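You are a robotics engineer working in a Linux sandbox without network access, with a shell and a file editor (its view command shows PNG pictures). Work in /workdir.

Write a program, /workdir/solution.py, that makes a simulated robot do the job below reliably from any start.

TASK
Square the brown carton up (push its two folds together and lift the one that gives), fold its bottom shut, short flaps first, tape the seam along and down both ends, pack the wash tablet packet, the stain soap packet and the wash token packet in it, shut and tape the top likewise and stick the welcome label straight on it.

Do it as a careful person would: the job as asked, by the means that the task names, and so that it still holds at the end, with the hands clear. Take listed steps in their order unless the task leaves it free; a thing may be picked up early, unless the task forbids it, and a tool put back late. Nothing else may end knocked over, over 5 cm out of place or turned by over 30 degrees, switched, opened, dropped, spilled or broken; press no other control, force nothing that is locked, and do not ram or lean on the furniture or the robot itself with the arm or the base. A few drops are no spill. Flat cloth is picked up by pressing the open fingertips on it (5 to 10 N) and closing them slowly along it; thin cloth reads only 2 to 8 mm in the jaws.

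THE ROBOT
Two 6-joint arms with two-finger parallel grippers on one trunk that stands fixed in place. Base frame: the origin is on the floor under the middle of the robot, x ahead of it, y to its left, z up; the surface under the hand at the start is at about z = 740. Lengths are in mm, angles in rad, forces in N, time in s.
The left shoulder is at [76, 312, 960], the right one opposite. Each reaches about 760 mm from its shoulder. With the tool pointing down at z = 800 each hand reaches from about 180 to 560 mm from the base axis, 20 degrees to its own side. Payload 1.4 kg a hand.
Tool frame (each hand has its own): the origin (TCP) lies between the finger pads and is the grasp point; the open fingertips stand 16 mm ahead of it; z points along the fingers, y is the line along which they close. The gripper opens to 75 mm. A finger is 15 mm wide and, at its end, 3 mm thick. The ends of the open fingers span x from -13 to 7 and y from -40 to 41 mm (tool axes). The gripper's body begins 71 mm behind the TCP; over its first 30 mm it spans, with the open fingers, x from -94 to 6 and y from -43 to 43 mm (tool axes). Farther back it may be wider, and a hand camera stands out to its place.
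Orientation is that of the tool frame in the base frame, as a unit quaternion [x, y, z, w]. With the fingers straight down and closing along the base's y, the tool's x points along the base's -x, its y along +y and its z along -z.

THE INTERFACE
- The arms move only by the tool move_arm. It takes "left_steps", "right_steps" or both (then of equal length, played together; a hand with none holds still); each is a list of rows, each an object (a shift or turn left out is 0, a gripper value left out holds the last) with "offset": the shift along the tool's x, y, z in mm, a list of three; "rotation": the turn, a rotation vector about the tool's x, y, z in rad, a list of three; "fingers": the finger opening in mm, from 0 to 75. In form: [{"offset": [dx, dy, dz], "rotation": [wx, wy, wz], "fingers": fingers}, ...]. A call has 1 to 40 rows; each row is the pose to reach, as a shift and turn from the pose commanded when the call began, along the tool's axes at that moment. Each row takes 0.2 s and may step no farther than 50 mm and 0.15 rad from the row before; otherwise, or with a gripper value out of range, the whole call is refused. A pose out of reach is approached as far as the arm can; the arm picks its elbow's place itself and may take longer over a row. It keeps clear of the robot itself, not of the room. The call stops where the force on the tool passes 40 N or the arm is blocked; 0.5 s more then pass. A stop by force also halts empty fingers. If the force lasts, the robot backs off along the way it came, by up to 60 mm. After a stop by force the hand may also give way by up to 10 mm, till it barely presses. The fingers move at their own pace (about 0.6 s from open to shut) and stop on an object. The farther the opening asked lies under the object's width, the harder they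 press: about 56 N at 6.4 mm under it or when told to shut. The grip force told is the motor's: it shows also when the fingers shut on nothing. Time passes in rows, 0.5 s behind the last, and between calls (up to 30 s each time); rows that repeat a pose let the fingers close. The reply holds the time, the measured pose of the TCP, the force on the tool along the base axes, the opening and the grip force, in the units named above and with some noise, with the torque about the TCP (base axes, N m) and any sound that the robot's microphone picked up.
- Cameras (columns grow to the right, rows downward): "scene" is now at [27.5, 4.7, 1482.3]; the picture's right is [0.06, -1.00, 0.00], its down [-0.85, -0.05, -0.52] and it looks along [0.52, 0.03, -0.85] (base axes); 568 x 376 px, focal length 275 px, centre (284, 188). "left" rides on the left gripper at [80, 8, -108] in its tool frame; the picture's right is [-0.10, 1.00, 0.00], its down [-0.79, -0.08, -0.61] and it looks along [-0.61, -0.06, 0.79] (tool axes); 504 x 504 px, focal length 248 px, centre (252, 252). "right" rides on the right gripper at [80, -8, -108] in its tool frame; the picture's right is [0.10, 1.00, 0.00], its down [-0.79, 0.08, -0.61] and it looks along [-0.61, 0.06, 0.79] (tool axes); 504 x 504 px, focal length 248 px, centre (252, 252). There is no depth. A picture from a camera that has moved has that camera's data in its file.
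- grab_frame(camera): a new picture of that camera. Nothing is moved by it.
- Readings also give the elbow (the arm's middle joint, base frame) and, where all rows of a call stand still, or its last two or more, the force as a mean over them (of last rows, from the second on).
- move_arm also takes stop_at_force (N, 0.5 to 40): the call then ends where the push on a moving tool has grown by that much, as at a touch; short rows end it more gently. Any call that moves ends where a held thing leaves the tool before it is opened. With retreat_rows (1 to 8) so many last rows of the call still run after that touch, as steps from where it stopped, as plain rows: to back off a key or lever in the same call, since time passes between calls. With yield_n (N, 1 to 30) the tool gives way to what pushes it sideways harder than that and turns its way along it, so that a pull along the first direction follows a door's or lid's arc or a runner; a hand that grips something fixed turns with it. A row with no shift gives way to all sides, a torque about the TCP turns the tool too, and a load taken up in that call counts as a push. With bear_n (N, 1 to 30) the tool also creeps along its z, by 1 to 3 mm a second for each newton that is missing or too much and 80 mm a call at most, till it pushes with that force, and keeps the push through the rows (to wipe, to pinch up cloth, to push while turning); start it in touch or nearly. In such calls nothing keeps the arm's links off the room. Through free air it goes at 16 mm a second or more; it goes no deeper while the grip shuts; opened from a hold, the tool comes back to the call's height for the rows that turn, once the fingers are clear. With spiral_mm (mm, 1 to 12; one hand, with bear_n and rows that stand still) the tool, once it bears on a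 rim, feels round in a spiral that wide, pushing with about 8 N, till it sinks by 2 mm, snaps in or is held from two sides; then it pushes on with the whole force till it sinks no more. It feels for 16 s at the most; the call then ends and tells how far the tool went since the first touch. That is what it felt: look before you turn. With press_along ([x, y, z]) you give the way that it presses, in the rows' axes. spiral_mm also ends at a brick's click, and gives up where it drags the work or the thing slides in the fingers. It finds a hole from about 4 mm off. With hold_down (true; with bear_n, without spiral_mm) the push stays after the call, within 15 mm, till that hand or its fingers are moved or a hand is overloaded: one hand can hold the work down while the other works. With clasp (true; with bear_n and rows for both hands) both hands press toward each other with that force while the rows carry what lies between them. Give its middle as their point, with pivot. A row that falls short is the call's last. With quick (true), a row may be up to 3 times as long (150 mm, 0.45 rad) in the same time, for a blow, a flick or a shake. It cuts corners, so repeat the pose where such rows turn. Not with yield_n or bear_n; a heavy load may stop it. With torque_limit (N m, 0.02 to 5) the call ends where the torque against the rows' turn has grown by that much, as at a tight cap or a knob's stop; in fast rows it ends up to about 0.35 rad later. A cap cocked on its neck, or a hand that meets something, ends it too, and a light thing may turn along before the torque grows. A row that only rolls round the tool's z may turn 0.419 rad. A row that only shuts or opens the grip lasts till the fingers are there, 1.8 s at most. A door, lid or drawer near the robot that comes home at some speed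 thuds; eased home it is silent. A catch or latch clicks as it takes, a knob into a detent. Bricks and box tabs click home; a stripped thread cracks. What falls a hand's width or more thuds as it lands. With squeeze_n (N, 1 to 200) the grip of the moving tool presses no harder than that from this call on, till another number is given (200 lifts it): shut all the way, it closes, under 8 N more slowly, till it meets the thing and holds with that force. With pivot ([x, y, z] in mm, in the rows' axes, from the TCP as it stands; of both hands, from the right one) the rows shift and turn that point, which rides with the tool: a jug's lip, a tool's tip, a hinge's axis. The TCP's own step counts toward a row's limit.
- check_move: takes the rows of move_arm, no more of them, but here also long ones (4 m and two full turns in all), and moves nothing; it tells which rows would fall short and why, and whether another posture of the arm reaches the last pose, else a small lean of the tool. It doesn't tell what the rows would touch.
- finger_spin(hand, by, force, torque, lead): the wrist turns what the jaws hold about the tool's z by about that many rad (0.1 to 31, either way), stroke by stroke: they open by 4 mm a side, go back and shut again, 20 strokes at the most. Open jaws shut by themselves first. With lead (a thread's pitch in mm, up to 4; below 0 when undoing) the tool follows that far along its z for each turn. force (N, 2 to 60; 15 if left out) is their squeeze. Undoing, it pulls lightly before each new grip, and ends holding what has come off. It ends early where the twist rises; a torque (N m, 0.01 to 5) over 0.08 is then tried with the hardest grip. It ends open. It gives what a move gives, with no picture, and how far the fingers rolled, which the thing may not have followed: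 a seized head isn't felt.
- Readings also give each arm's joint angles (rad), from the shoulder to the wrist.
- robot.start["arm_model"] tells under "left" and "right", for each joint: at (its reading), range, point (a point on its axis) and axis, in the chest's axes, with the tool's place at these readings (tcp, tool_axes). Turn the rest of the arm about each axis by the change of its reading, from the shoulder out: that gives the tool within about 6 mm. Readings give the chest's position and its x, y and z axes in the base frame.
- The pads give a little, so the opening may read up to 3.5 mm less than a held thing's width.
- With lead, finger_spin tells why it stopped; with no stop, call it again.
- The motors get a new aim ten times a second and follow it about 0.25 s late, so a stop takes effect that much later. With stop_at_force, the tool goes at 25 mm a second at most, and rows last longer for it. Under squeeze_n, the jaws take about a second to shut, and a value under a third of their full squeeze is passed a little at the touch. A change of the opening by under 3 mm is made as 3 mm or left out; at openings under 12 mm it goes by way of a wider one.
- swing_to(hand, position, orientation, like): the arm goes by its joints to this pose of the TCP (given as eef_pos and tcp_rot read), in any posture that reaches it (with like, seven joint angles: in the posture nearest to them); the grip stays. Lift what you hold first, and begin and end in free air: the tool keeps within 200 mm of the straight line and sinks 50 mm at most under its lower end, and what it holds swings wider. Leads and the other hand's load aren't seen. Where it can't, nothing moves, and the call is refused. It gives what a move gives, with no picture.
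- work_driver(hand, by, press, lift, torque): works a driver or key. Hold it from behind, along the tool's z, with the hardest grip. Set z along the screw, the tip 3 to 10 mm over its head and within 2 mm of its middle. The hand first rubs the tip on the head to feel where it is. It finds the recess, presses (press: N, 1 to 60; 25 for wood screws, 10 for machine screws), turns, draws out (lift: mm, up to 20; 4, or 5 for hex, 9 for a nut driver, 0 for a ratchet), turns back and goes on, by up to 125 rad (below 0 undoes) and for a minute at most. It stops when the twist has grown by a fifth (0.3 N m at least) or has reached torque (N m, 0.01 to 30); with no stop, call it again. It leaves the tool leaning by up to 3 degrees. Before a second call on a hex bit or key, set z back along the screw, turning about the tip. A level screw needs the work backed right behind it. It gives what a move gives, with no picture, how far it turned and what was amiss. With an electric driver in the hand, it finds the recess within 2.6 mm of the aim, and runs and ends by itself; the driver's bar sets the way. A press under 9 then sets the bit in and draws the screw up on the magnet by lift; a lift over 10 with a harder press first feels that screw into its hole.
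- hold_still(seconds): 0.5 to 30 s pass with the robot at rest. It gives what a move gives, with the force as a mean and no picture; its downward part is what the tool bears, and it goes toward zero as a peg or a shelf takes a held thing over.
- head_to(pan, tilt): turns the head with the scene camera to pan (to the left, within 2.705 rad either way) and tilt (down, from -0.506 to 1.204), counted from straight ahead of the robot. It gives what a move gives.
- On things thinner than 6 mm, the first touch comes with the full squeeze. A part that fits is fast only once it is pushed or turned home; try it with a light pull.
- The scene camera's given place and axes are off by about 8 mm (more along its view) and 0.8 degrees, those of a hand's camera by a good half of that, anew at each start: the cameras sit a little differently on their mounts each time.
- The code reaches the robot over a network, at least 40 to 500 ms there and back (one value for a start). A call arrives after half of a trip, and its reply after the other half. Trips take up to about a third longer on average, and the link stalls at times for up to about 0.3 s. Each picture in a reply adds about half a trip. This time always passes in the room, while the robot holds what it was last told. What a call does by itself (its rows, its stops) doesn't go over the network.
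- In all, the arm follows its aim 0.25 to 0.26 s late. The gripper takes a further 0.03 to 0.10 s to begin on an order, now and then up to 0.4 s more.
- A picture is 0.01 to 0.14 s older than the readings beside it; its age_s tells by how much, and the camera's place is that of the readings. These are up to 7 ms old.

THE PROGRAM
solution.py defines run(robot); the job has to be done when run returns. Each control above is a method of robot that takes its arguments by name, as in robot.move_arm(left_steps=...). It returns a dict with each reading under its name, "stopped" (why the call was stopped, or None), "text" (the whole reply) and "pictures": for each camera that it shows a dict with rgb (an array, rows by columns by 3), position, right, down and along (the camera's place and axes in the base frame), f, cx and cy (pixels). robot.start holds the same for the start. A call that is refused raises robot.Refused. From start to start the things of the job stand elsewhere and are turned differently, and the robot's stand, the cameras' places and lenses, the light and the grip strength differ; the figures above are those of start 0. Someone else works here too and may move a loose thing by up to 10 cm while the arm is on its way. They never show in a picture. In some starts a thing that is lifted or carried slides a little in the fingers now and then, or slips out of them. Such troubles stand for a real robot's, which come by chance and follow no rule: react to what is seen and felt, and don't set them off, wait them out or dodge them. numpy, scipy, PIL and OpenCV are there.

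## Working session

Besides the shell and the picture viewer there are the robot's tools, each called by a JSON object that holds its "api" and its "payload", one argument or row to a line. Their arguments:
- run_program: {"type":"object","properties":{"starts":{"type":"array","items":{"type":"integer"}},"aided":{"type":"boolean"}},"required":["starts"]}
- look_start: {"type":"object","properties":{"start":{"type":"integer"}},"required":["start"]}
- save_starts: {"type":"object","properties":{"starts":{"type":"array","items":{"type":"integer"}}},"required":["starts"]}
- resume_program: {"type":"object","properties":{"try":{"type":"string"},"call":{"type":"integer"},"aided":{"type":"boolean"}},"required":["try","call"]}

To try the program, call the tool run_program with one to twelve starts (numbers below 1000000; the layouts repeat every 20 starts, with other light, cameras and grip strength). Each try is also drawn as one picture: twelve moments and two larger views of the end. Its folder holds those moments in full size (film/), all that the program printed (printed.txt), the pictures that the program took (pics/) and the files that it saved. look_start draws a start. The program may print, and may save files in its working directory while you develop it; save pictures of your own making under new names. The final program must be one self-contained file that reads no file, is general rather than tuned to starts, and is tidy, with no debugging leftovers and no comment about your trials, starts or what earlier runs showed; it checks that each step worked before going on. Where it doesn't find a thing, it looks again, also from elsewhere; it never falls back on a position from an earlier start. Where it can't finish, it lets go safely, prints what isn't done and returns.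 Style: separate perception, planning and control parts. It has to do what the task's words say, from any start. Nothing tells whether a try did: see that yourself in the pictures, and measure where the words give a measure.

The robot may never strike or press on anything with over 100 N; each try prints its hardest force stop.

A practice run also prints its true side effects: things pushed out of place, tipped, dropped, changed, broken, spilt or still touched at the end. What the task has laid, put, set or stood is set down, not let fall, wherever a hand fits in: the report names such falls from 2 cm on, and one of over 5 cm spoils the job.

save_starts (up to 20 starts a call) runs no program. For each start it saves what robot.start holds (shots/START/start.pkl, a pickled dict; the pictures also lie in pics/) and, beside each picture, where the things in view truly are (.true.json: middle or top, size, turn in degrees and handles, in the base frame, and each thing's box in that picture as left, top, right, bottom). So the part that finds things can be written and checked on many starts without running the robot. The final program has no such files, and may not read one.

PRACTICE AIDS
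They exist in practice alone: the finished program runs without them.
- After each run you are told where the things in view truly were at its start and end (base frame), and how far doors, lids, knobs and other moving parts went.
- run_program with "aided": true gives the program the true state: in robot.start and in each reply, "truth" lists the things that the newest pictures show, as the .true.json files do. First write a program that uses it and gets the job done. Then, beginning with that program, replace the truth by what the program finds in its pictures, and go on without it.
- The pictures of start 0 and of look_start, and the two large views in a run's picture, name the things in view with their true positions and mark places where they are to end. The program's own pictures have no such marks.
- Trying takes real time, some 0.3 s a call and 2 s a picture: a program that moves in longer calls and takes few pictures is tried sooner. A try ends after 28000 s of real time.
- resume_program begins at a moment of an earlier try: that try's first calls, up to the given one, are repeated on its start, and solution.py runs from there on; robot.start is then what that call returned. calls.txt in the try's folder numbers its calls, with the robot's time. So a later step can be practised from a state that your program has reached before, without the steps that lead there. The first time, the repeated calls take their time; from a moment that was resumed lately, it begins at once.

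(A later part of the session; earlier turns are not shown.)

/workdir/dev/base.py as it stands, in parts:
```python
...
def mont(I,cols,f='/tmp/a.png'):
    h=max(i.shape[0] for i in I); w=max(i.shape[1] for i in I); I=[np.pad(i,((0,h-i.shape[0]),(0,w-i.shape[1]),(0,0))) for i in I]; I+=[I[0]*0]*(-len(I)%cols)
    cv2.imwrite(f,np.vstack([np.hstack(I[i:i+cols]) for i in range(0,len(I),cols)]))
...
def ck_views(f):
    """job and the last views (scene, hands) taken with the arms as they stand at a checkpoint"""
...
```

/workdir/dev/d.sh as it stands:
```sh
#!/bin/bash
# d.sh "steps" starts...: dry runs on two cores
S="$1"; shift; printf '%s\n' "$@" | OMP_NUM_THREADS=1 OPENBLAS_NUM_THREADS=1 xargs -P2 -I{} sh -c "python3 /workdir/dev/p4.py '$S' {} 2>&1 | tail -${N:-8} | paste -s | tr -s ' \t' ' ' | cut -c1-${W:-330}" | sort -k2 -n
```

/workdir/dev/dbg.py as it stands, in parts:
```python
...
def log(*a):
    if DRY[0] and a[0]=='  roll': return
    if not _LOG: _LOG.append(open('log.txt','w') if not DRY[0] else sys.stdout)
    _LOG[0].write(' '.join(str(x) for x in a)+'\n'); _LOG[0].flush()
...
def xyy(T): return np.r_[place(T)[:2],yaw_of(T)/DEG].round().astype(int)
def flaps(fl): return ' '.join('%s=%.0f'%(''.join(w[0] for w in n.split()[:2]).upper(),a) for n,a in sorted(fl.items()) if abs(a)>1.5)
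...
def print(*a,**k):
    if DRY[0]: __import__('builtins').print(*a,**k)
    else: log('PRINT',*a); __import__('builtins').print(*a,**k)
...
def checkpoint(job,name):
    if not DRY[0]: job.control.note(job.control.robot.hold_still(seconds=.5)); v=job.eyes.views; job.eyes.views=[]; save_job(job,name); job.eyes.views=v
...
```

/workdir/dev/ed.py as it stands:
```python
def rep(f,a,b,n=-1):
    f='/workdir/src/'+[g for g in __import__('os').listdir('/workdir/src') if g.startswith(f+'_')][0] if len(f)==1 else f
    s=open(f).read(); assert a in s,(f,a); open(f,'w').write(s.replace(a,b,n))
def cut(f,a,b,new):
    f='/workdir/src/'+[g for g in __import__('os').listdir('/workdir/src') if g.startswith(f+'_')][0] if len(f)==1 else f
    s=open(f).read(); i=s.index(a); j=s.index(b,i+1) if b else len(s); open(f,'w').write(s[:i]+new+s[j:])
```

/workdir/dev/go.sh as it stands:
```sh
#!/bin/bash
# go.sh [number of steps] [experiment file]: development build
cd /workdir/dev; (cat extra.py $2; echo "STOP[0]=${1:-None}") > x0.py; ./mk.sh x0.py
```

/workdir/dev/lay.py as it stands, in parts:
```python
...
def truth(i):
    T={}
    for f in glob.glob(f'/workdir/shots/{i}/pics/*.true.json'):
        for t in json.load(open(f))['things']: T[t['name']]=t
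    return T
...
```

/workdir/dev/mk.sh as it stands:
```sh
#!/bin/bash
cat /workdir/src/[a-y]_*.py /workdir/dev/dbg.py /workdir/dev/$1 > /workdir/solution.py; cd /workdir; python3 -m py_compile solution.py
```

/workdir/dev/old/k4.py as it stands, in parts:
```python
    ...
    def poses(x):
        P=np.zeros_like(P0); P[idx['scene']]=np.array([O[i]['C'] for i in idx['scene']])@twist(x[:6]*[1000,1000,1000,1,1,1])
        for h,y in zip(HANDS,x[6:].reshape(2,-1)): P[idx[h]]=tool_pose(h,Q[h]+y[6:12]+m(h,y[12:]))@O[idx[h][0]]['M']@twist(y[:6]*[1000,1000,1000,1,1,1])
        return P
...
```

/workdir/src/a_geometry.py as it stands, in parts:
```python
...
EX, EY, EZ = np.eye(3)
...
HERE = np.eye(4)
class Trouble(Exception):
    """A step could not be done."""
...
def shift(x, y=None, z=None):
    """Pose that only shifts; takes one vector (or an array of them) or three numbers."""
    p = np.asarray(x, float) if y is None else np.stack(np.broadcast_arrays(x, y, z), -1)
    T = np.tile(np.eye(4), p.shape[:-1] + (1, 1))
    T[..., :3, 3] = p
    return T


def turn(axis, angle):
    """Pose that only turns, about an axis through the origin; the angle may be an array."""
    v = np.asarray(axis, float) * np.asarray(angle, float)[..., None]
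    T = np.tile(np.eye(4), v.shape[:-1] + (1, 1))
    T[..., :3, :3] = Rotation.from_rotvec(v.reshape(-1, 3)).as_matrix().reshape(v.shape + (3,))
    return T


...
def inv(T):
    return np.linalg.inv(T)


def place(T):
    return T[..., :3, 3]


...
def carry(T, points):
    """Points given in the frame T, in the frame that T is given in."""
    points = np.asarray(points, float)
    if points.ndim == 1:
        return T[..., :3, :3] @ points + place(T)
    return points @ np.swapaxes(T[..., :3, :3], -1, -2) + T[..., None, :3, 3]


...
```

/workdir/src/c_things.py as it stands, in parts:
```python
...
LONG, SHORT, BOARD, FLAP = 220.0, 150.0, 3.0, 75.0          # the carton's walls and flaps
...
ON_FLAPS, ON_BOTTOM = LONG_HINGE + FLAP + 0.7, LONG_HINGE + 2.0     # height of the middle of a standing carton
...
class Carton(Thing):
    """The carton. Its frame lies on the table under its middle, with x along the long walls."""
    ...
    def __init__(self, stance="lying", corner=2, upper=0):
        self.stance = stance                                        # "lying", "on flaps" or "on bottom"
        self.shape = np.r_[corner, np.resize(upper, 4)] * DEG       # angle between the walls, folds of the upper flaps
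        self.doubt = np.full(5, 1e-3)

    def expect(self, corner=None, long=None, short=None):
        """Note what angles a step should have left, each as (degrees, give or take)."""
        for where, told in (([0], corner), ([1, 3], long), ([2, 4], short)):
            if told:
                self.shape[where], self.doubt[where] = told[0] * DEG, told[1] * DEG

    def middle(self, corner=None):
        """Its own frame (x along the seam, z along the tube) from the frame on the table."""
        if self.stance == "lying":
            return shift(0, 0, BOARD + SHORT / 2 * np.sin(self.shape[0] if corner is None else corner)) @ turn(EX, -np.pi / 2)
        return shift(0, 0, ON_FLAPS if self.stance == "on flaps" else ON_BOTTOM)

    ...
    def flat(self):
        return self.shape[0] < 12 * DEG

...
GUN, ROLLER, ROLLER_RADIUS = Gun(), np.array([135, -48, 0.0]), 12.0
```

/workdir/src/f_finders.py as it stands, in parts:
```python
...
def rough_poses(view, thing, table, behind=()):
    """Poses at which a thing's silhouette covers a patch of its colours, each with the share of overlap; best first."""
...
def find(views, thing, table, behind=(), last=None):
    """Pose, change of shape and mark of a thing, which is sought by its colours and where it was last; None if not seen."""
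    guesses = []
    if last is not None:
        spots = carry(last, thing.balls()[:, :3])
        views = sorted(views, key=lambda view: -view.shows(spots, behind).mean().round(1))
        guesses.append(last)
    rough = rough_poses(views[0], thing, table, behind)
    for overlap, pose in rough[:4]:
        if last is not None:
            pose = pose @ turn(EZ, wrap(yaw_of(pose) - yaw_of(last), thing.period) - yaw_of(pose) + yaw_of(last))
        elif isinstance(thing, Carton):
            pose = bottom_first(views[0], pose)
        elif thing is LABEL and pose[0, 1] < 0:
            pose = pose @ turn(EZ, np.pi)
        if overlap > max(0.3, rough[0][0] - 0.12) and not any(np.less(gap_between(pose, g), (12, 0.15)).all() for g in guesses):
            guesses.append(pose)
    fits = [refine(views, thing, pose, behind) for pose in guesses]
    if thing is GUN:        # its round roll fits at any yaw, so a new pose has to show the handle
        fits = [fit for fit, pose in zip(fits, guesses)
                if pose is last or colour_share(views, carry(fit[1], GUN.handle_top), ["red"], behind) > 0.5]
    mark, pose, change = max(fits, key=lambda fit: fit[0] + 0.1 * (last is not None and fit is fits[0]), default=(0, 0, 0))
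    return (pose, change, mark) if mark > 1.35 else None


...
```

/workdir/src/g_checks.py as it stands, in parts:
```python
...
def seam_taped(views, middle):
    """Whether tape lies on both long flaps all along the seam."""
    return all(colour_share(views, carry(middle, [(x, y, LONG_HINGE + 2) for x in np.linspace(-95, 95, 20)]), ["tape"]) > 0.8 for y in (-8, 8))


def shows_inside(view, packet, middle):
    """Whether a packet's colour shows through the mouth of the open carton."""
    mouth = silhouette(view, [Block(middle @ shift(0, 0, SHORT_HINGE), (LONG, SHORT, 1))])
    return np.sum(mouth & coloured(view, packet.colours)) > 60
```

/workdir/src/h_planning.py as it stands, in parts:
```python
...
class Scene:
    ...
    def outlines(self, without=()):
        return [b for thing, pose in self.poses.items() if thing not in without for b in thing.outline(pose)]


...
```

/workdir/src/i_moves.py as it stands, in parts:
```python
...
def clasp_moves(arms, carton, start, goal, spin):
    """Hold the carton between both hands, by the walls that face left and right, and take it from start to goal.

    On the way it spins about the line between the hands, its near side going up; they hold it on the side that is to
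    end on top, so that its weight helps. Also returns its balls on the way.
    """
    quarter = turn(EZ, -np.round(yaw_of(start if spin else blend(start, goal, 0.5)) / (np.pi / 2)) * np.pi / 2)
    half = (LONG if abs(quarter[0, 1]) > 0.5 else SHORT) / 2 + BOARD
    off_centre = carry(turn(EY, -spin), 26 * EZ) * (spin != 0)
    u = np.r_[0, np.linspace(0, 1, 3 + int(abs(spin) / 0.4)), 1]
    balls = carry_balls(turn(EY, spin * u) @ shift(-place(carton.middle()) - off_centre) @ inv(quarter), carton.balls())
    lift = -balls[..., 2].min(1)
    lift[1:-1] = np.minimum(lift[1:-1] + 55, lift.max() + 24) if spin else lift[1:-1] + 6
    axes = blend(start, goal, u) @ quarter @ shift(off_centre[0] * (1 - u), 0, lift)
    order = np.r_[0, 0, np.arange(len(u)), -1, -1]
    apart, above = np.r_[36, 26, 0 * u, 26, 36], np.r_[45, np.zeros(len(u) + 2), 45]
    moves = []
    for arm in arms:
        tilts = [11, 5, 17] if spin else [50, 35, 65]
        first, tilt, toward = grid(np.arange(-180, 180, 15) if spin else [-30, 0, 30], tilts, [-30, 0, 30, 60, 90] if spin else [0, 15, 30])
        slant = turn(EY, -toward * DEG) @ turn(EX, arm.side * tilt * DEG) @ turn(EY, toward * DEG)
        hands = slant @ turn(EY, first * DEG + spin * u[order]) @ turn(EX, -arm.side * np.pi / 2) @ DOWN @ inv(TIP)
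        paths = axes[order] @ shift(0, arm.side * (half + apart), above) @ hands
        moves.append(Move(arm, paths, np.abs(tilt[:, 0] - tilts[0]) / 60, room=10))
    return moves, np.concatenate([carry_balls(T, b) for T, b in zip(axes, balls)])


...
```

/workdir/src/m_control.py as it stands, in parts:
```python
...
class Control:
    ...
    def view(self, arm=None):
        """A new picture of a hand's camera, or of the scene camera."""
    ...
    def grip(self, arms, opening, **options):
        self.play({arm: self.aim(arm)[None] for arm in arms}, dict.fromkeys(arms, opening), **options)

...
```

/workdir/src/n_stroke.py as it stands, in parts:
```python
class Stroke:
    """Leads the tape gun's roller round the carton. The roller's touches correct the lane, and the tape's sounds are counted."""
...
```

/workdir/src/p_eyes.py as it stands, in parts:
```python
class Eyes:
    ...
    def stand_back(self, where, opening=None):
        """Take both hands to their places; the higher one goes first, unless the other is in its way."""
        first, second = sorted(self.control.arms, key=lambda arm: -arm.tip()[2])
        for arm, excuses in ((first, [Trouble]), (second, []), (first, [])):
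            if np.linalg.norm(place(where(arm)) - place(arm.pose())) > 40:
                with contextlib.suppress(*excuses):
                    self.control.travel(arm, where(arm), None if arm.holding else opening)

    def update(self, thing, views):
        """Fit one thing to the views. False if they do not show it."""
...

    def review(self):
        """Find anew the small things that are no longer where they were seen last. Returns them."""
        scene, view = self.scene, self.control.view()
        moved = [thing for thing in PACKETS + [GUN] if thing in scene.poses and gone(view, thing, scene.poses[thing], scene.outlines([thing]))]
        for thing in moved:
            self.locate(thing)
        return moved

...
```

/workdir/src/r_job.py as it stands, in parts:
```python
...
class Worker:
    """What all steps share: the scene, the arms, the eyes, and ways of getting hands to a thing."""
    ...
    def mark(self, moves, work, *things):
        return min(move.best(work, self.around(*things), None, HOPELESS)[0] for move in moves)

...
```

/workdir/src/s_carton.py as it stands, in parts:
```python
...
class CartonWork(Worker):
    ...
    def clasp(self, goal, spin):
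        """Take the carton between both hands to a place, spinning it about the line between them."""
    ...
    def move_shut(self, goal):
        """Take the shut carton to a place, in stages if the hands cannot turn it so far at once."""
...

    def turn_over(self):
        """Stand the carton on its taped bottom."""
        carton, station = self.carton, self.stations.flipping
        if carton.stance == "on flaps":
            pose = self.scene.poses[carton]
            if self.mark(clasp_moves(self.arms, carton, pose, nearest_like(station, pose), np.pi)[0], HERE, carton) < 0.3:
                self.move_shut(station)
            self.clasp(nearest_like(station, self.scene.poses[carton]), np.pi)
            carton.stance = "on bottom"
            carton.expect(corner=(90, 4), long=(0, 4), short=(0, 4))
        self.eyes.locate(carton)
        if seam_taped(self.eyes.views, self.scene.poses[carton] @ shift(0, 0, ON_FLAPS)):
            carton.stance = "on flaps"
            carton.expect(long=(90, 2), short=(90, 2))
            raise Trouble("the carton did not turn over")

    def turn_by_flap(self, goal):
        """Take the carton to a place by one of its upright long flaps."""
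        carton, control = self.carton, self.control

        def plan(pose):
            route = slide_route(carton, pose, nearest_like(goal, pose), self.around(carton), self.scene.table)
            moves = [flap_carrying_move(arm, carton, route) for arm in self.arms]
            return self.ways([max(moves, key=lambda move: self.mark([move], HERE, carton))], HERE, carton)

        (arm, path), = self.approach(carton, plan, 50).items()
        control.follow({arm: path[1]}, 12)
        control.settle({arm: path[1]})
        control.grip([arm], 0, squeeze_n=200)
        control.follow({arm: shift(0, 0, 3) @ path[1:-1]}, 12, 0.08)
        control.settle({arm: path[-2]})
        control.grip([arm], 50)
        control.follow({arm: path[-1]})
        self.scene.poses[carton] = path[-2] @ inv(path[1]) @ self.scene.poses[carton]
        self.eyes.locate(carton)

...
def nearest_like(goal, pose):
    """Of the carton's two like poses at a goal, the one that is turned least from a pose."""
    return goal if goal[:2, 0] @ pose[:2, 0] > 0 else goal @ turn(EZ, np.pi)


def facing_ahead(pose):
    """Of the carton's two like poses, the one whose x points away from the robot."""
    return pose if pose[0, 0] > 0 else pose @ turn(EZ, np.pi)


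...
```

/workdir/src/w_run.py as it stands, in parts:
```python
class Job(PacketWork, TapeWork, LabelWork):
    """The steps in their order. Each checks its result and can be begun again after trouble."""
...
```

```bash
cd /workdir/dev; python3 - <<'E'
from ed import *
rep('c','''# "lying", "on flaps" or "on bottom"''','''# "lying", "on flaps", "on end" or "on bottom"''')
rep('c','''        return shift(0, 0, ON_FLAPS if''','''        if self.stance == "on end":
            return shift(FLAP / 2, 0, LONG / 2 + BOARD) @ turn(EY, np.pi / 2)
        return shift(0, 0, ON_FLAPS if''')
rep('f','elif isinstance(thing, Carton):','elif isinstance(thing, Carton) and thing.flat():')
E
cat l.sh; grep -n "SEE.*carton\|CK\|==== " ../runs/094_start17/log.txt | tail -22 | cut -c1-200; ls ../runs/094_start17/*.pkl ../runs/095_start17/*.pkl;  ls ../runs/094_start17/pics | tail -12
```

```text
#!/bin/bash
# l.sh [regex] [run glob]: log of the latest run
R=$(ls -d /workdir/runs/${2:-*} | tail -1); grep -E "${1:-.}" $R/log.txt | grep -v -E '^\s+[~^]+$' | cut -c1-${W:-190}; cp $R/film.png /tmp/f.png
811:==== STEP pack the wash tablet packet #504
815:SEE #508 carton 1.52 [434  19  -6] [86  3  4 -4 -1] err [-18.2   4.9  86.5] z853 W88 BB=90 FB=90 LB=90 RB=90
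818:SEE #511 carton 1.53 [438  -8  -7] [86  3  3 -3 -1] err [-18.3   4.4  86.2] z854 W88 BB=90 FB=90 LB=90 RB=90
821:SEE #514 carton 1.52 [442 -35  -8] [86  4  3 -4 -1] err [-18.    4.6  87. ] z854 W88 BB=90 FB=90 LB=90 RB=90
824:SEE #517 carton 1.49 [446 -59  -9] [86  4  2 -5 -2] err [-17.4   4.9  86.7] z853 W88 BB=90 FB=90 LB=90 RB=90
830:SEE #521 carton 1.62 [447 -51  -4] [91  5  3 -6 -1] err [-16.1  13.2 -87.4] z853 W87 BB=90 FB=90 LB=90 RB=90
834:SEE #525 carton 1.47 [446 -75 -10] [88  5  2 -8 -1] err [-17.4   7.4  87.5] z853 W87 BB=90 FB=90 LB=90 RB=90
837:SEE #528 carton 1.49 [449 -99 -12] [87  5  0 -8 -2] err [-17.4   6.8  88.8] z854 W87 BB=90 FB=90 LB=90 RB=90
840:SEE #531 carton 1.51 [ 448 -126  -13] [87  4  1 -9 -2] err [-18.7   6.6  87.4] z853 W87 BB=90 FB=90 LB=90 RB=90
843:SEE #534 carton 1.43 [ 443 -126  -24] [ 89   6  -1 -11  -2] err [-24.   30.2  75. ] z855 W87 FB=90 LB=90
849:SEE #538 carton 1.62 [ 452 -145  -11] [ 88   5   1 -12  -1] err [-15.7   9.3  87.6] z853 W87 FB=90 LB=90
853:SEE #542 carton 1.40 [ 451 -153  -22] [ 87   5  -1 -14  -1] err [-13.3  23.7  75.7] z854 W87 FB=90 LB=90
856:SEE #545 carton 1.35 [ 461 -163  -30] [ 86   5  -2 -14  -1] err [-6.  26.  72.6] z853 W87 FB=90 LB=90
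859:SEE #548 carton 1.43 [ 456 -193  -22] [ 85   5  -1 -13  -1] err [-16.8   7.5  86.8] z854 W87 FB=90 LB=90
862:SEE #551 carton 1.37 [ 435 -217  -15] [ 86   3  -1 -12  -2] err [-17.6   3.   86.3] z853 W87 FB=90 LB=90
867:SEE #555 carton 1.44 [ 438 -211  -10] [ 89   7   2 -15   1] err [-15.    9.2 -89.4] z853 W87 FB=90 LB=90
871:SEE #559 carton 1.35 [ 434 -215  -19] [ 85   5   1 -16   0] err [-14.2  24.3  76.8] z853 W87 FB=90 LB=90
874:SEE #562 carton 0.00 LOST [ 85   5   1 -16   0] err [ 450 -244   83] z853 W87 FB=90 LB=90
876:SEE #566 carton 0.00 LOST [ 85   5   1 -16   0] err [ 450 -244   83] z854 W87 BB=90 FB=90 LB=90
880:SEE #569 carton 1.74 [ 433 -240  -10] [ 86   5   2 -17  -1] err [-16.6   4.2  87.3] z854 W87 BB=90 FB=90 LB=90
883:SEE #572 carton 0.00 LOST [ 86   5   2 -17  -1] err [ 439 -266   86] z854 W87 BB=90 FB=90 LB=90
887:SEE #577 carton 1.43 [ 423 -253   -1] [ 92   5   3 -13   1] err [-15.8  12.2 -87.9] z853 W87 BB=90 FB=90 LB=90 RB=90
../runs/094_start17/ck_1-find_49.pkl
../runs/094_start17/ck_2-make_123.pkl
../runs/094_start17/ck_3-square_219.pkl
../runs/094_start17/ck_4-stand_239.pkl
../runs/094_start17/ck_5-fold_356.pkl
../runs/094_start17/ck_6-tape_466.pkl
../runs/094_start17/ck_7-turn_504.pkl
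../runs/094_start17/ck_fetch_gun_388.pkl
../runs/094_start17/ck_fold_long_flap_326.pkl
../runs/094_start17/ck_fold_long_flap_355.pkl
../runs/094_start17/ck_fold_short_flaps_282.pkl
../runs/094_start17/ck_move_shut_484.pkl
../runs/094_start17/ck_slide_flat_141.pkl
../runs/094_start17/ck_slide_flat_181.pkl
../runs/094_start17/ck_true_up_260.pkl
../runs/094_start17/ck_turn_by_flap_299.pkl
../runs/095_start17/ck_7-turn_515.pkl
603_scene.json
603_scene.png
604_left.json
604_left.png
607_scene.json
607_scene.png
608_left.json
608_left.png
609_right.json
609_right.png
612_scene.json
612_scene.png
```

```bash
cd /workdir/dev; cat > t_st.py <<'E'
from base import *
for f in ('094_start17/ck_7-turn_504','095_start17/ck_7-turn_515','094_start17/ck_6-tape_466'):
    job,V=ck_views('/workdir/runs/%s.pkl'%f); sc=job.scene; last=sc.poses[job.carton]; print(f,len(V))
    for c in (Carton("on bottom",90),Carton("on end",90,90),Carton("on flaps",90,90)):
        c.expect(corner=(90,4))
        if c.stance=='on bottom': c.expect(long=(0,4),short=(0,4))
        t=time.time(); r=find(V,c,sc.table,sc.outlines([job.carton]),facing_ahead(last))
        print('  ',c.stance,'%.2f'%max(o for o,_ in rough_poses(V[0],c,sc.table,sc.outlines([job.carton]))),r and ('%.2f'%r[2],xyy(r[0]),seam_taped(V,r[0]@shift(0,0,ON_FLAPS))),'%.1f'%(time.time()-t))
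E
python3 t_st.py; cat ../runs/09[45]*/log.txt | grep "SEE.*carton" | awk '{print $4}' | sort | uniq -c | paste -s | tr -s ' \t' ' '
```

```text
094_start17/ck_7-turn_504 3
   on bottom 0.93 ('1.59', array([430,  45,  -3]), False) 1.7
   on end 0.95 ('1.75', array([405,  43,  -1]), False) 1.9
   on flaps 0.93 ('1.52', array([431,  49,   1]), False) 1.7
095_start17/ck_7-turn_515 3
   on bottom 0.74 ('1.77', array([414,  43,   0]), False) 1.7
   on end 0.70 ('1.51', array([390,  46,   3]), False) 2.1
   on flaps 0.74 ('1.83', array([413,  44,   1]), False) 1.7
094_start17/ck_6-tape_466 3
   on bottom 0.94 ('1.54', array([435,  52, -18]), True) 1.7
   on end 0.89 ('1.37', array([447,  40, -13]), True) 2.0
   on flaps 0.94 ('1.73', array([435,  54, -19]), True) 1.6
 3 0.00 2 1.35 1 1.37 1 1.40 3 1.43 1 1.44 1 1.47 2 1.49 1 1.51 2 1.52 1 1.53 1 1.56 2 1.58 1 1.59 3 1.62 1 1.63 1 1.64 5 1.70 1 1.71 3 1.72 5 1.73 3 1.74 8 1.75 2 1.76 2 1.77 4 1.78 3 1.79 2 1.80 3 1.81 3 1.82 2 1.83 3 1.84 3 1.85 1 1.86 2 1.87 2 1.88 2 1.90 3 1.91 1 1.92
```

```bash
cd /workdir/dev; python3 - <<'E'
from ed import *
cut('s','    def turn_over(self):','    def turn_by_flap(self, goal):','''    def turn_over(self):
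        """Stand the carton on its taped bottom; if it slips in the hands, it may come to rest on an end wall first."""
        carton, station = self.carton, self.stations.flipping
        for _ in range(4):
            self.eyes.tell_stance()
            if carton.stance == "on bottom":
                return
            pose, spin = self.scene.poses[carton], np.pi if carton.stance == "on flaps" else np.pi / 2
            if self.mark(clasp_moves(self.arms, carton, pose, nearest_like(station, pose), spin)[0], HERE, carton) < 0.3:
                self.move_shut(station)
            self.clasp(nearest_like(station, self.scene.poses[carton]), spin)
        raise Trouble("the carton does not turn over")

''')
rep('p','''    def review(self):''','''    def tell_stance(self):
        """Find the carton whose one seam is taped, and see which way up it is."""
        scene, carton = self.scene, self.carton
        self.stand_back(watch_pose)
        views = [self.control.view()] + [self.control.view(arm) for arm in self.control.arms]
        shape, scene.poses[carton] = half_shut(views, scene.table, scene.outlines([carton]), facing_ahead(scene.poses[carton]))
        vars(carton).update(vars(shape))

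    def review(self):''')
rep('g','''def shows_inside(''','''def half_shut(views, table, behind, last):
    """Shape and pose of the carton with one taped end: on its open flaps, on an end wall or on its bottom."""
    on_flaps, on_end, on_bottom = shapes = Carton("on flaps", 90, 90), Carton("on end", 90, 90), Carton("on bottom", 90)
    on_bottom.expect(corner=(90, 4), long=(0, 4), short=(0, 4))
    fits = {shape: fit for shape in shapes if (fit := find(views, shape, table, behind, last))}
    if not fits:
        raise Trouble("the carton is not to be found")
    shape = max(fits, key=lambda shape: fits[shape][2])
    pose = fits[shape][0]
    if shape is not on_end:
        shape = on_flaps if seam_taped(views, pose @ on_flaps.middle()) else on_bottom
    return shape, pose


def shows_inside(''')
rep('i','''    On the way it spins about the line between the hands, its near side going up; they hold it on the side that is to
    end on top, so that its weight helps. Also returns its balls on the way.''','''    On the way it spins about the line between the hands, its near side going up; that line goes through its centre of
    gravity, which lies toward the open flaps. Also returns its balls on the way.''')
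rep('i','''    off_centre = carry(turn(EY, -spin), 26 * EZ) * (spin != 0)
''','''    axis = carry(inv(quarter), place(carton.middle())) + carry(turn(EY, -spin), 14 * EZ) * (spin != 0)
''')
rep('i','shift(-place(carton.middle()) - off_centre) @ inv(quarter)','shift(-axis) @ inv(quarter)')
rep('i','shift(off_centre[0] * (1 - u), 0, lift)','shift(axis[0] * (1 - u), 0, lift)')
E
grep -n "def facing_ahead" ../src/*.py; python3 --version
cat > e2.py <<'E'
def _gunshot(job,tag):
    c=job.control; c.view(); c.view(c.right); c.view(c.left); log('GUNSHOT',tag,c.robot.truth.get('red tape gun') or c.robot.recent.get('red tape gun')); checkpoint(job,'gun'+tag)
_take=Worker.take
def _tk(s,arm,thing,pose):
    _take(s,arm,thing,pose)
    if thing is GUN and arm.grip[0,0]>0: _gunshot(s,'A')
Worker.take=_tk
_ufe=Stroke.up_far_end
def _u(s):
    _gunshot(JOB[0],'B'); _ufe(s)
Stroke.up_far_end=_u
_cut=Stroke.cut
def _c(s):
    _cut(s); _gunshot(JOB[0],'C')
Stroke.cut=_c
JOB=[None]; _begin=begin
def begin(robot):
    r=_begin(robot); JOB[0]=r[0]; return r
E
./go.sh None e2.py; N=4 W=400 ./d.sh 20 17 10
```

```text
../src/s_carton.py:334:def facing_ahead(pose):
Python 3.13.15
== 10 [540 320 81] [440 380 103] [360 320 60] gun [ 501 -535 -4] [ 470 -550 41] FAIL turn the carton over the carton does not turn over turn_over<<module> calls 282
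== 17 [460 520 90] [360 380 93] [500 400 150] gun [ 594 -373 -17] [ 495 -400 -107] FAIL turn the carton over the carton does not turn over turn_over<<module> calls 276
```

```bash
cd /workdir/dev; cat p4.py
```

```text
exec(open('/workdir/dev/base.py').read())
import lay
_take=Worker.take
def _t(s,arm,thing,pose):
    w=thing.width; thing.width=0
    try: _take(s,arm,thing,pose)
    finally: thing.width=w; s.control.robot._r.w[arm.name]=w; arm.width=w
Worker.take=_t; Arm.sag=lambda s,q:0; Contact.command=lambda s,g,f=None:g; Contact.learn=lambda s,g=0:0
Arm.pressing=lambda s,T,f,at=None:T
Stroke.heard=lambda s,k:0 if k=='snap' else CALLS[0]
short_flaps_in=shows_inside=lambda *a:True; long_flap_fold=lambda *a:46*DEG; sighted=lambda *a:None; colour_share=lambda *a:0; gone=lambda *a:False
likeliest=lambda v,c,*a:c[1]; seam_taped=lambda *a:sys._getframe(1).f_code.co_name!='turn_over'; find=lambda v,t,tb,b,last:(last,0,2)
_lf=Job.lift_fold
def lf(s,h):
    sp=np.linalg.norm; _lf(s,h)
    s.carton.expect(corner=(76,10)); return 0
Job.lift_fold=lf
def job_of(st):
    J=Job(Spy(Fake(shot(st)))); S=J.scene; t=tdict(lay.truth(st).values())
    for f in glob.glob('/workdir/dev/k/known%d.pkl'%st): t={**pickle.load(open(f,'rb')),**t}
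    f=sorted(glob.glob(f'/workdir/runs/*_start{st}/ck_survey*.pkl')+glob.glob(f'/workdir/runs/*_start{st}/ck_1-find*.pkl'))
    if f:
        O=load_job(f[-1],None)[0]; S.table=O.scene.table; S.poses={(J.carton if isinstance(k,Carton) else k):v for k,v in O.scene.poses.items()}
    else:
        V,t=pickle.load(open(f'/workdir/dev/k/v{st}.pkl','rb')); S.table=find_table(V['scene'][0])
        S.poses=true_things(t); S.poses[J.carton]=moved_to(true_pose(t['carton']),carry(true_pose(t['carton']),[75,0,-2]))
    S.unseen=S.sides(S.table[:,1].min(),S.table[:,1].max())
    if S.poses[LABEL][0,1]<0: S.poses[LABEL]=S.poses[LABEL]@turn(EZ,np.pi)
    J.eyes.update=lambda *a:True; J.control.view=lambda a=None:None
    return J
if __name__=='__main__':
  for st in map(int,sys.argv[2:]):
    J=job_of(st); print('\n==',st,end=' '); J.eyes.stand_back(rest_pose,OPEN)
    for name,step in J.steps()[1:int(sys.argv[1])]:
        t0=time.time()
        try: step()
        except Trouble as e:
            import traceback; print('  FAIL',name,e,'<'.join(f.name for f in traceback.extract_tb(e.__traceback__)[::-1] if f.name!='g')); break
        if time.time()-t0>15: print('  ',name,'%.0fs'%(time.time()-t0))
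        if name=='tape the bottom': print('   gun',*[xyy(T) for T in J.taken_from[GUN]])
        if name=='make room': print('  ',*[xyy(J.scene.poses[p]) for p in PACKETS])
    print('   calls',CALLS[0]); CALLS[0]=0
```

```bash
cd /workdir/dev; python3 - <<'E'
s=open('p4.py').read()
s=s.replace("_lf=Job.lift_fold","""_cl=Job.clasp; FL=[0]
def cl(s,goal,spin): _cl(s,goal,spin); FL[0]|=spin>0
Job.clasp=cl; half_shut=lambda v,t,b,last:(Carton('on bottom',90) if FL[0] else Carton('on flaps',90,90),last)
_lf=Job.lift_fold""")
open('p4.py','w').write(s)
E
N=4 W=400 ./d.sh 20 17 10 0 3 11 13; ls /workdir/runs/094_start10/*.pkl
```

```text
 File "/workdir/dev/p4.py", line 28, in job_of V,t=pickle.load(open(f'/workdir/dev/k/v{st}.pkl','rb')); S.table=find_table(V['scene'][0]) ~~~~^^^^^^^^^^^^^^^^^^^^^^^^^^^^^^^^^^ FileNotFoundError: [Errno 2] No such file or directory: '/workdir/dev/k/v0.pkl'
 File "/workdir/dev/p4.py", line 28, in job_of V,t=pickle.load(open(f'/workdir/dev/k/v{st}.pkl','rb')); S.table=find_table(V['scene'][0]) ~~~~^^^^^^^^^^^^^^^^^^^^^^^^^^^^^^^^^^ FileNotFoundError: [Errno 2] No such file or directory: '/workdir/dev/k/v3.pkl'
 == 10 [540 320 81] [440 380 103] [360 320 60] gun [ 501 -535 -4] [ 470 -550 41] calls 446
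== 11 make room 29s [540 380 109] [440 380 119] [260 420 138] gun [ 494 -508 1] [ 495 -500 46] calls 442
== 13 make room 17s [480 380 169] [387 292 45] [360 400 168] gun [ 467 -532 -10] [ 445 -550 35] calls 427
 == 17 [460 520 90] [360 380 93] [500 400 150] gun [ 594 -373 -17] [ 495 -400 -107] calls 437
/workdir/runs/094_start10/ck_1-find_49.pkl
/workdir/runs/094_start10/ck_2-make_106.pkl
/workdir/runs/094_start10/ck_3-square_232.pkl
/workdir/runs/094_start10/ck_4-stand_251.pkl
/workdir/runs/094_start10/ck_5-fold_384.pkl
/workdir/runs/094_start10/ck_fetch_gun_406.pkl
/workdir/runs/094_start10/ck_fetch_gun_473.pkl
/workdir/runs/094_start10/ck_fetch_gun_554.pkl
/workdir/runs/094_start10/ck_fetch_gun_636.pkl
/workdir/runs/094_start10/ck_fold_long_flap_355.pkl
/workdir/runs/094_start10/ck_fold_long_flap_383.pkl
/workdir/runs/094_start10/ck_fold_short_flaps_310.pkl
/workdir/runs/094_start10/ck_slide_flat_119.pkl
/workdir/runs/094_start10/ck_slide_flat_159.pkl
/workdir/runs/094_start10/ck_slide_flat_194.pkl
/workdir/runs/094_start10/ck_true_up_287.pkl
/workdir/runs/094_start10/ck_turn_by_flap_268.pkl
/workdir/runs/094_start10/ck_turn_by_flap_327.pkl
```

{"api": "resume_program", "payload": {
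  "try": "095_start17",
  "call": 515,
  "aided": true
}}

```text
start 17: the program ran to its end; ended at 1139 s after 228 calls; force stops 0; side effects: none; picture: runs/096_start17/film.png
truly, at the start (base frame, mm): brown carton middle [419.0, 190.0, 742.0], turned -68.0 degrees; wash tablet packet middle [661.0, 489.0, 758.0], turned -91.0 degrees; brown carton inside top [378.0, 173.0, 818.0], turned -68.0 degrees; stain soap packet middle [718.0, 378.0, 755.0], turned 92.0 degrees; wash token packet middle [619.0, 268.0, 755.0], turned 148.0 degrees; welcome label middle [607.0, -177.0, 815.0], turned -66.0 degrees; brown carton back bottom flap middle [394.0, 18.0, 751.0], turned to 0.0 degrees (shut 90.0, open 0.0); brown carton left wall middle [406.0, 223.0, 748.0], turned to 2.0 degrees (shut 90.0, open 0.0); brown carton left bottom flap middle [327.0, 190.0, 748.0], turned to 0.0 degrees (shut 90.0, open 0.0); brown carton front bottom flap middle [337.0, 156.0, 742.0], turned to 0.0 degrees (shut 90.0, open 0.0); brown carton left top flap middle [484.0, 255.0, 748.0], turned to 0.0 degrees (shut 90.0, open 0.0); brown carton back wall middle [476.0, 51.0, 751.0], turned to 178.0 degrees (shut 90.0, open 0.0); brown carton front top flap middle [501.0, 224.0, 742.0], turned to 0.0 degrees (shut 90.0, open 0.0); brown carton back top flap middle [558.0, 85.0, 751.0], turned to 0.0 degrees (shut 90.0, open 0.0); label feeder middle [631.0, -167.0, 777.0], turned -66.0 degrees
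truly, at the end (base frame, mm): brown carton middle [311.0, 76.0, 792.0], turned 89.0 degrees; wash tablet packet middle [348.0, 82.0, 765.0], turned 88.0 degrees; brown carton inside top [388.0, 75.0, 748.0], turned 89.0 degrees; stain soap packet middle [419.0, 75.0, 762.0], turned 88.0 degrees; wash token packet middle [410.0, 79.0, 792.0], turned 88.0 degrees; welcome label middle [607.0, -177.0, 815.0], turned -66.0 degrees; brown carton right top flap middle [390.0, 189.0, 877.0], turned to 0.7 degrees (shut 90.0, open 0.0); red tape gun middle [496.0, -402.0, 769.0], turned -108.0 degrees; brown carton right wall middle [390.0, 190.0, 792.0], turned to 87.4 degrees (shut 90.0, open 0.0); brown carton back top flap middle [464.0, 80.0, 881.0], turned to 0.4 degrees (shut 90.0, open 0.0); brown carton front top flap middle [311.0, 76.0, 881.0], turned to 0.2 degrees (shut 90.0, open 0.0)
truly, parts that move: brown carton back bottom flap turns from 90 (shut) to 0 (open) degrees: 0 at the start, 0 to 90.3 on the way, 90.2 at the end; brown carton left wall turns from 90 (shut) to 0 (open) degrees: 2 at the start, 2 to 87.4 on the way, 87.4 at the end; brown carton left bottom flap turns from 90 (shut) to 0 (open) degrees: 0 at the start, 0 to 90.1 on the way, 89.9 at the end; brown carton front bottom flap turns from 90 (shut) to 0 (open) degrees: 0 at the start, 0 to 90.3 on the way, 90.2 at the end; brown carton left top flap turns from 90 (shut) to 0 (open) degrees: 0 at the start, 0 to 0.8 on the way, 0.8 at the end; brown carton back wall turns from 90 (shut) to 0 (open) degrees: 178 at the start, 92.6 to 178 on the way, 92.6 at the end; brown carton front top flap turns from 90 (shut) to 0 (open) degrees: 0 at the start, 0 to 0.2 on the way, 0.2 at the end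; brown carton back top flap turns from 90 (shut) to 0 (open) degrees: 0 at the start, -0.3 to 0.9 on the way, 0.4 at the end
Trouble (pack the wash token packet): the wash token packet is not to be found.
Trouble (pack the wash token packet): the wash token packet is not to be found.
Trouble (pack the wash token packet): the wash token packet is not to be found.
Trouble (pack the wash token packet): the wash token packet is not to be found.
Not done: pack the wash token packet
```

```bash
cd /workdir/dev; ./l.sh "STEP|SEE|RAISE|HALT|held|FAIL|CK|time" | head -70; ls ../runs/096_start17/pics | head -70 | grep png | paste -s
```

```text
time 810.6 [(0, 810.6, np.float64(0.4)), (7, 803.7, np.float64(2.3)), (56, 731.0, np.float64(4.9))]
==== STEP pack the wash tablet packet #515
STEP turn_by_flap 
SEE #519 carton 1.74 [415  49   0] [87  2  3  0  0] err [-4.4 10.4 -0.9] z792 W87 BB=90 FB=90 LB=90 RB=90
SEE #533 carton 1.77 [385  85 -90] [86  2  0  0 -2] err [-6.2  6.8  0.6] z792 W87 BB=90 FB=90 LB=90 RB=90
CK turn_by_flap 534
STEP lower_in wash tablet packet
SEE #537 wash tablet packet 1.91 [458 539  88] err [-9.8  9.4  0.7]
      held err [ 8.5 -9.4 -1.9] yaw -93.0 tilt 0
      held err [ 3.7 -2.6  0.3] yaw 89.0 tilt 11
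SEE #544 carton 1.95 [386  84 -91] [88  0 -1  2  1] err [-5.   6.3  0.3] z792 W87 BB=90 FB=90 LB=90 RB=90
      held err [ 3.9 -3.7  0.1] yaw 87.0 tilt 12
      held err [ 4.3 -2.5  0. ] yaw 88.0 tilt 11
      held err [ 6.4 -2.8  0.2] yaw 89.0 tilt 0
      held err [ 5.8 -3.8  0.4] yaw 89.0 tilt 1
      held err [ 6.2 -3.5  0.7] yaw 89.0 tilt 1
SEE #557 carton 1.91 [387  85 -90] [88  0 -1  2  1] err [-4.1  7.4  0.5] z792 W87 BB=90 FB=90 RB=90
CK 8-pack 558
==== STEP pack the stain soap packet #558
STEP lower_in stain soap packet
SEE #562 stain soap packet 1.94 [358 401  94] err [-9.4  9.5  0.3]
      held err [  9.3 -10.   -0.7] yaw 94.0 tilt 0
      held err [ 2.7 -8.5  0.1] yaw 89.0 tilt 14
SEE #569 carton 1.92 [386  86 -90] [87 -1 -2  2  1] err [-4.4  8.3  0.2] z792 W87 BB=90 FB=90 LB=90 RB=90
      held err [ 3.9 -8.4 -0.3] yaw 89.0 tilt 15
      held err [ 3.3 -9.2 -0.9] yaw 89.0 tilt 15
      held err [ 4.4 -8.6  0. ] yaw 89.0 tilt 15
      held err [ 4.9 -8.1 -0.5] yaw 89.0 tilt 15
      held err [ 4.8 -9.7  0.3] yaw 89.0 tilt 14
      held err [ 4.8 -9.3  0.2] yaw 88.0 tilt 15
      held err [ 5.1 -9.7  0.5] yaw 88.0 tilt 15
SEE #581 carton 1.93 [383  85 -91] [87  0 -1  1  1] err [-4.4  7.3  0.3] z792 W87 BB=90 FB=90 RB=90
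CK 9-pack 582
==== STEP pack the wash token packet #582
STEP lower_in wash token packet
SEE #586 wash token packet 1.96 [499 421 150] err [-8.9 10.3 -0. ]
      held err [ 10.  -11.   -1.9] yaw 149.0 tilt 0
      held err [ 3.4 -8.2 -0.5] yaw 88.0 tilt 9
SEE #594 carton 1.94 [383  86 -91] [87  0 -2  2  1] err [-4.2  8.2  0.3] z792 W87 BB=90 FB=90 LB=90 RB=90
      held err [ 3.1 -9.1 -0.4] yaw 88.0 tilt 10
      held err [ 4.3 -9.2  0.5] yaw 88.0 tilt 10
      held err [ 5.  -9.2  0. ] yaw 88.0 tilt 9
      held err [ 4.7 -8.7  0.1] yaw 89.0 tilt 9
SEE #603 carton 1.96 [382  85 -91] [87 -1 -1  2  1] err [-5.3  6.7  0.3] z792 W87 BB=90 FB=90 RB=90
SEE #606 wash token packet 0.00 LOST
SEE #611 wash token packet 0.00 LOST
SEE #614 wash token packet 0.00 LOST
SEE #617 wash token packet 0.00 LOST
SEE #620 wash token packet 0.00 LOST
SEE #624 wash token packet 0.00 LOST
SEE #627 wash token packet 0.00 LOST
SEE #630 wash token packet 0.00 LOST
RAISE the wash token packet is not to be found locate:1965 < pack:2468 < step:2934 < attempt:2703 < run:2939 < <module>:74 < _run_code:88 < _run_module_as_main:203
STEP recover
SEE #636 carton 1.78 [381  84 -91] [86  2  0  0 -1] err [-6.3  6.4  0.5] z792 W87 FB=90 LB=90 RB=90
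SEE #640 carton 1.93 [384  86 -91] [87  0 -1  2  1] err [-3.9  8.   0.5] z792 W87 BB=90 FB=90 LB=90 RB=90
SEE #643 wash token packet 0.00 LOST
SEE #648 wash token packet 0.00 LOST
SEE #651 wash token packet 0.00 LOST
SEE #654 wash token packet 0.00 LOST
SEE #657 wash token packet 0.00 LOST
SEE #661 wash token packet 0.00 LOST
SEE #664 wash token packet 0.00 LOST
SEE #667 wash token packet 0.00 LOST
RAISE the wash token packet is not to be found locate:1965 < pack:2468 < step:2934 < attempt:2703 < run:2939 < <module>:74 < _run_code:88 < _run_module_as_main:203
STEP recover
SEE #673 carton 1.77 [381  85 -91] [86  2  0  0 -1] err [-6.2  7.   0.6] z792 W87 FB=90 LB=90 RB=90
SEE #677 carton 1.94 [383  86 -91] [87  0 -1  2  1] err [-4.5  7.7  0.4] z792 W87 BB=90 FB=90 LB=90 RB=90
SEE #680 wash token packet 0.00 LOST
SEE #685 wash token packet 0.00 LOST
570_scene.png	572_scene.png	573_left.png	585_scene.png	586_left.png	587_right.png	590_scene.png	591_left.png	597_scene.png	598_left.png	610_scene.png	611_left.png	613_scene.png	615_scene.png	616_left.png	622_scene.png	623_left.png	634_scene.png	635_left.png	637_scene.png	639_scene.png	640_left.png	647_scene.png	648_left.png	656_scene.png	657_left.png	660_scene.png	663_scene.png	664_left.png	665_right.png	667_scene.png	668_left.png	670_scene.png	671_left.png	673_scene.png
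```

View /workdir/runs/096_start17/film.png

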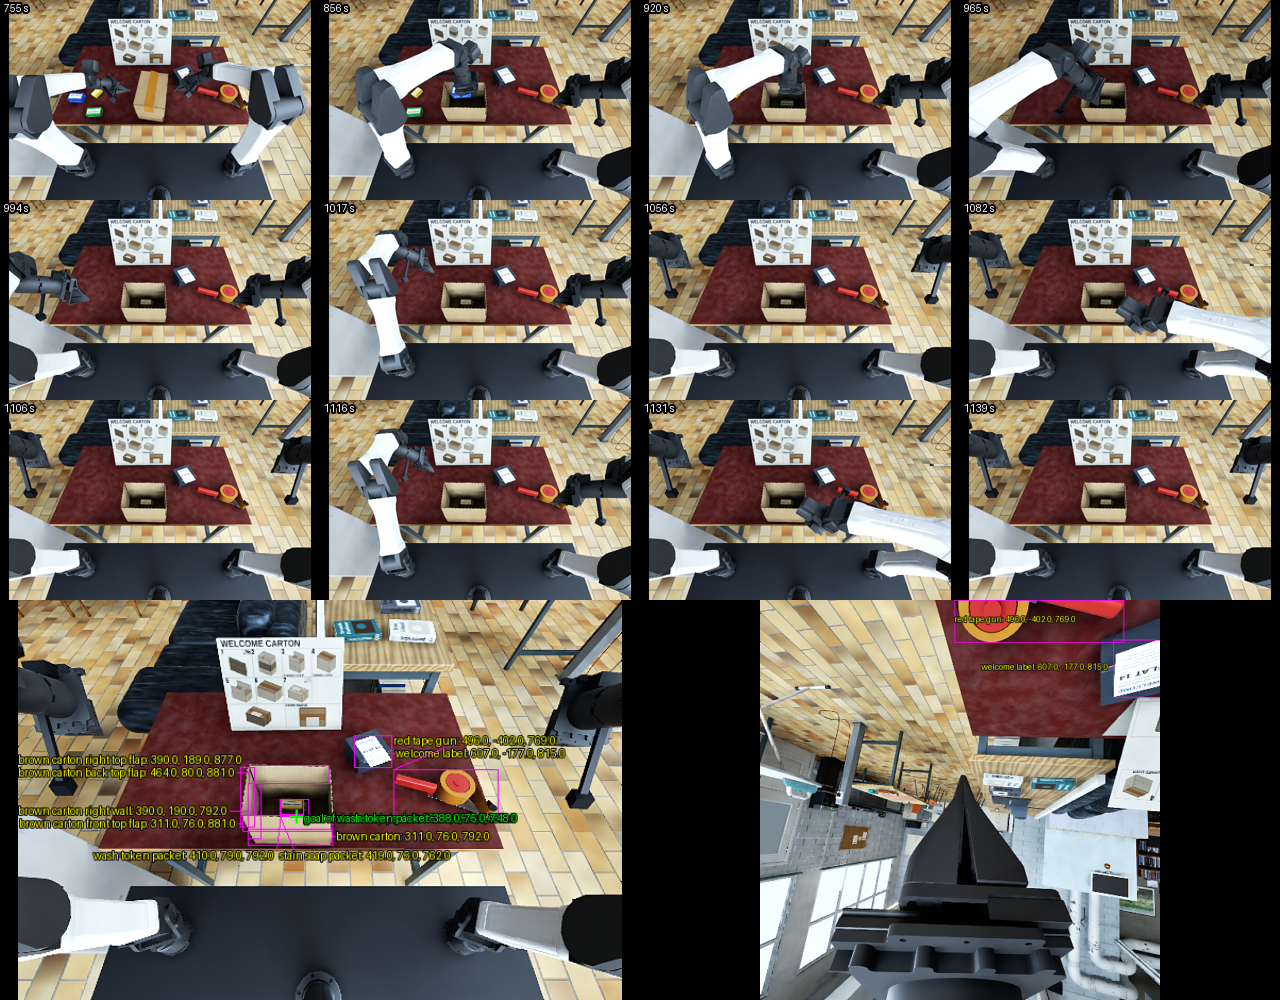

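```bash
cd /workdir/dev; cat > t_in.py <<'E'
from base import *
d='/workdir/runs/096_start17/pics/'
I=[]
for n in ('610_scene','611_left','634_scene','635_left','656_scene','657_left'):
    im=cv2.imread(d+n+'.png')
    if 'scene' in n: im=cv2.resize(im[100:268,180:348],(504,504),interpolation=cv2.INTER_CUBIC)
    I.append(im)
mont([I[k] for k in (0,2,4,1,3,5)],3)
E
python3 t_in.py
```

```text
(no output)
```

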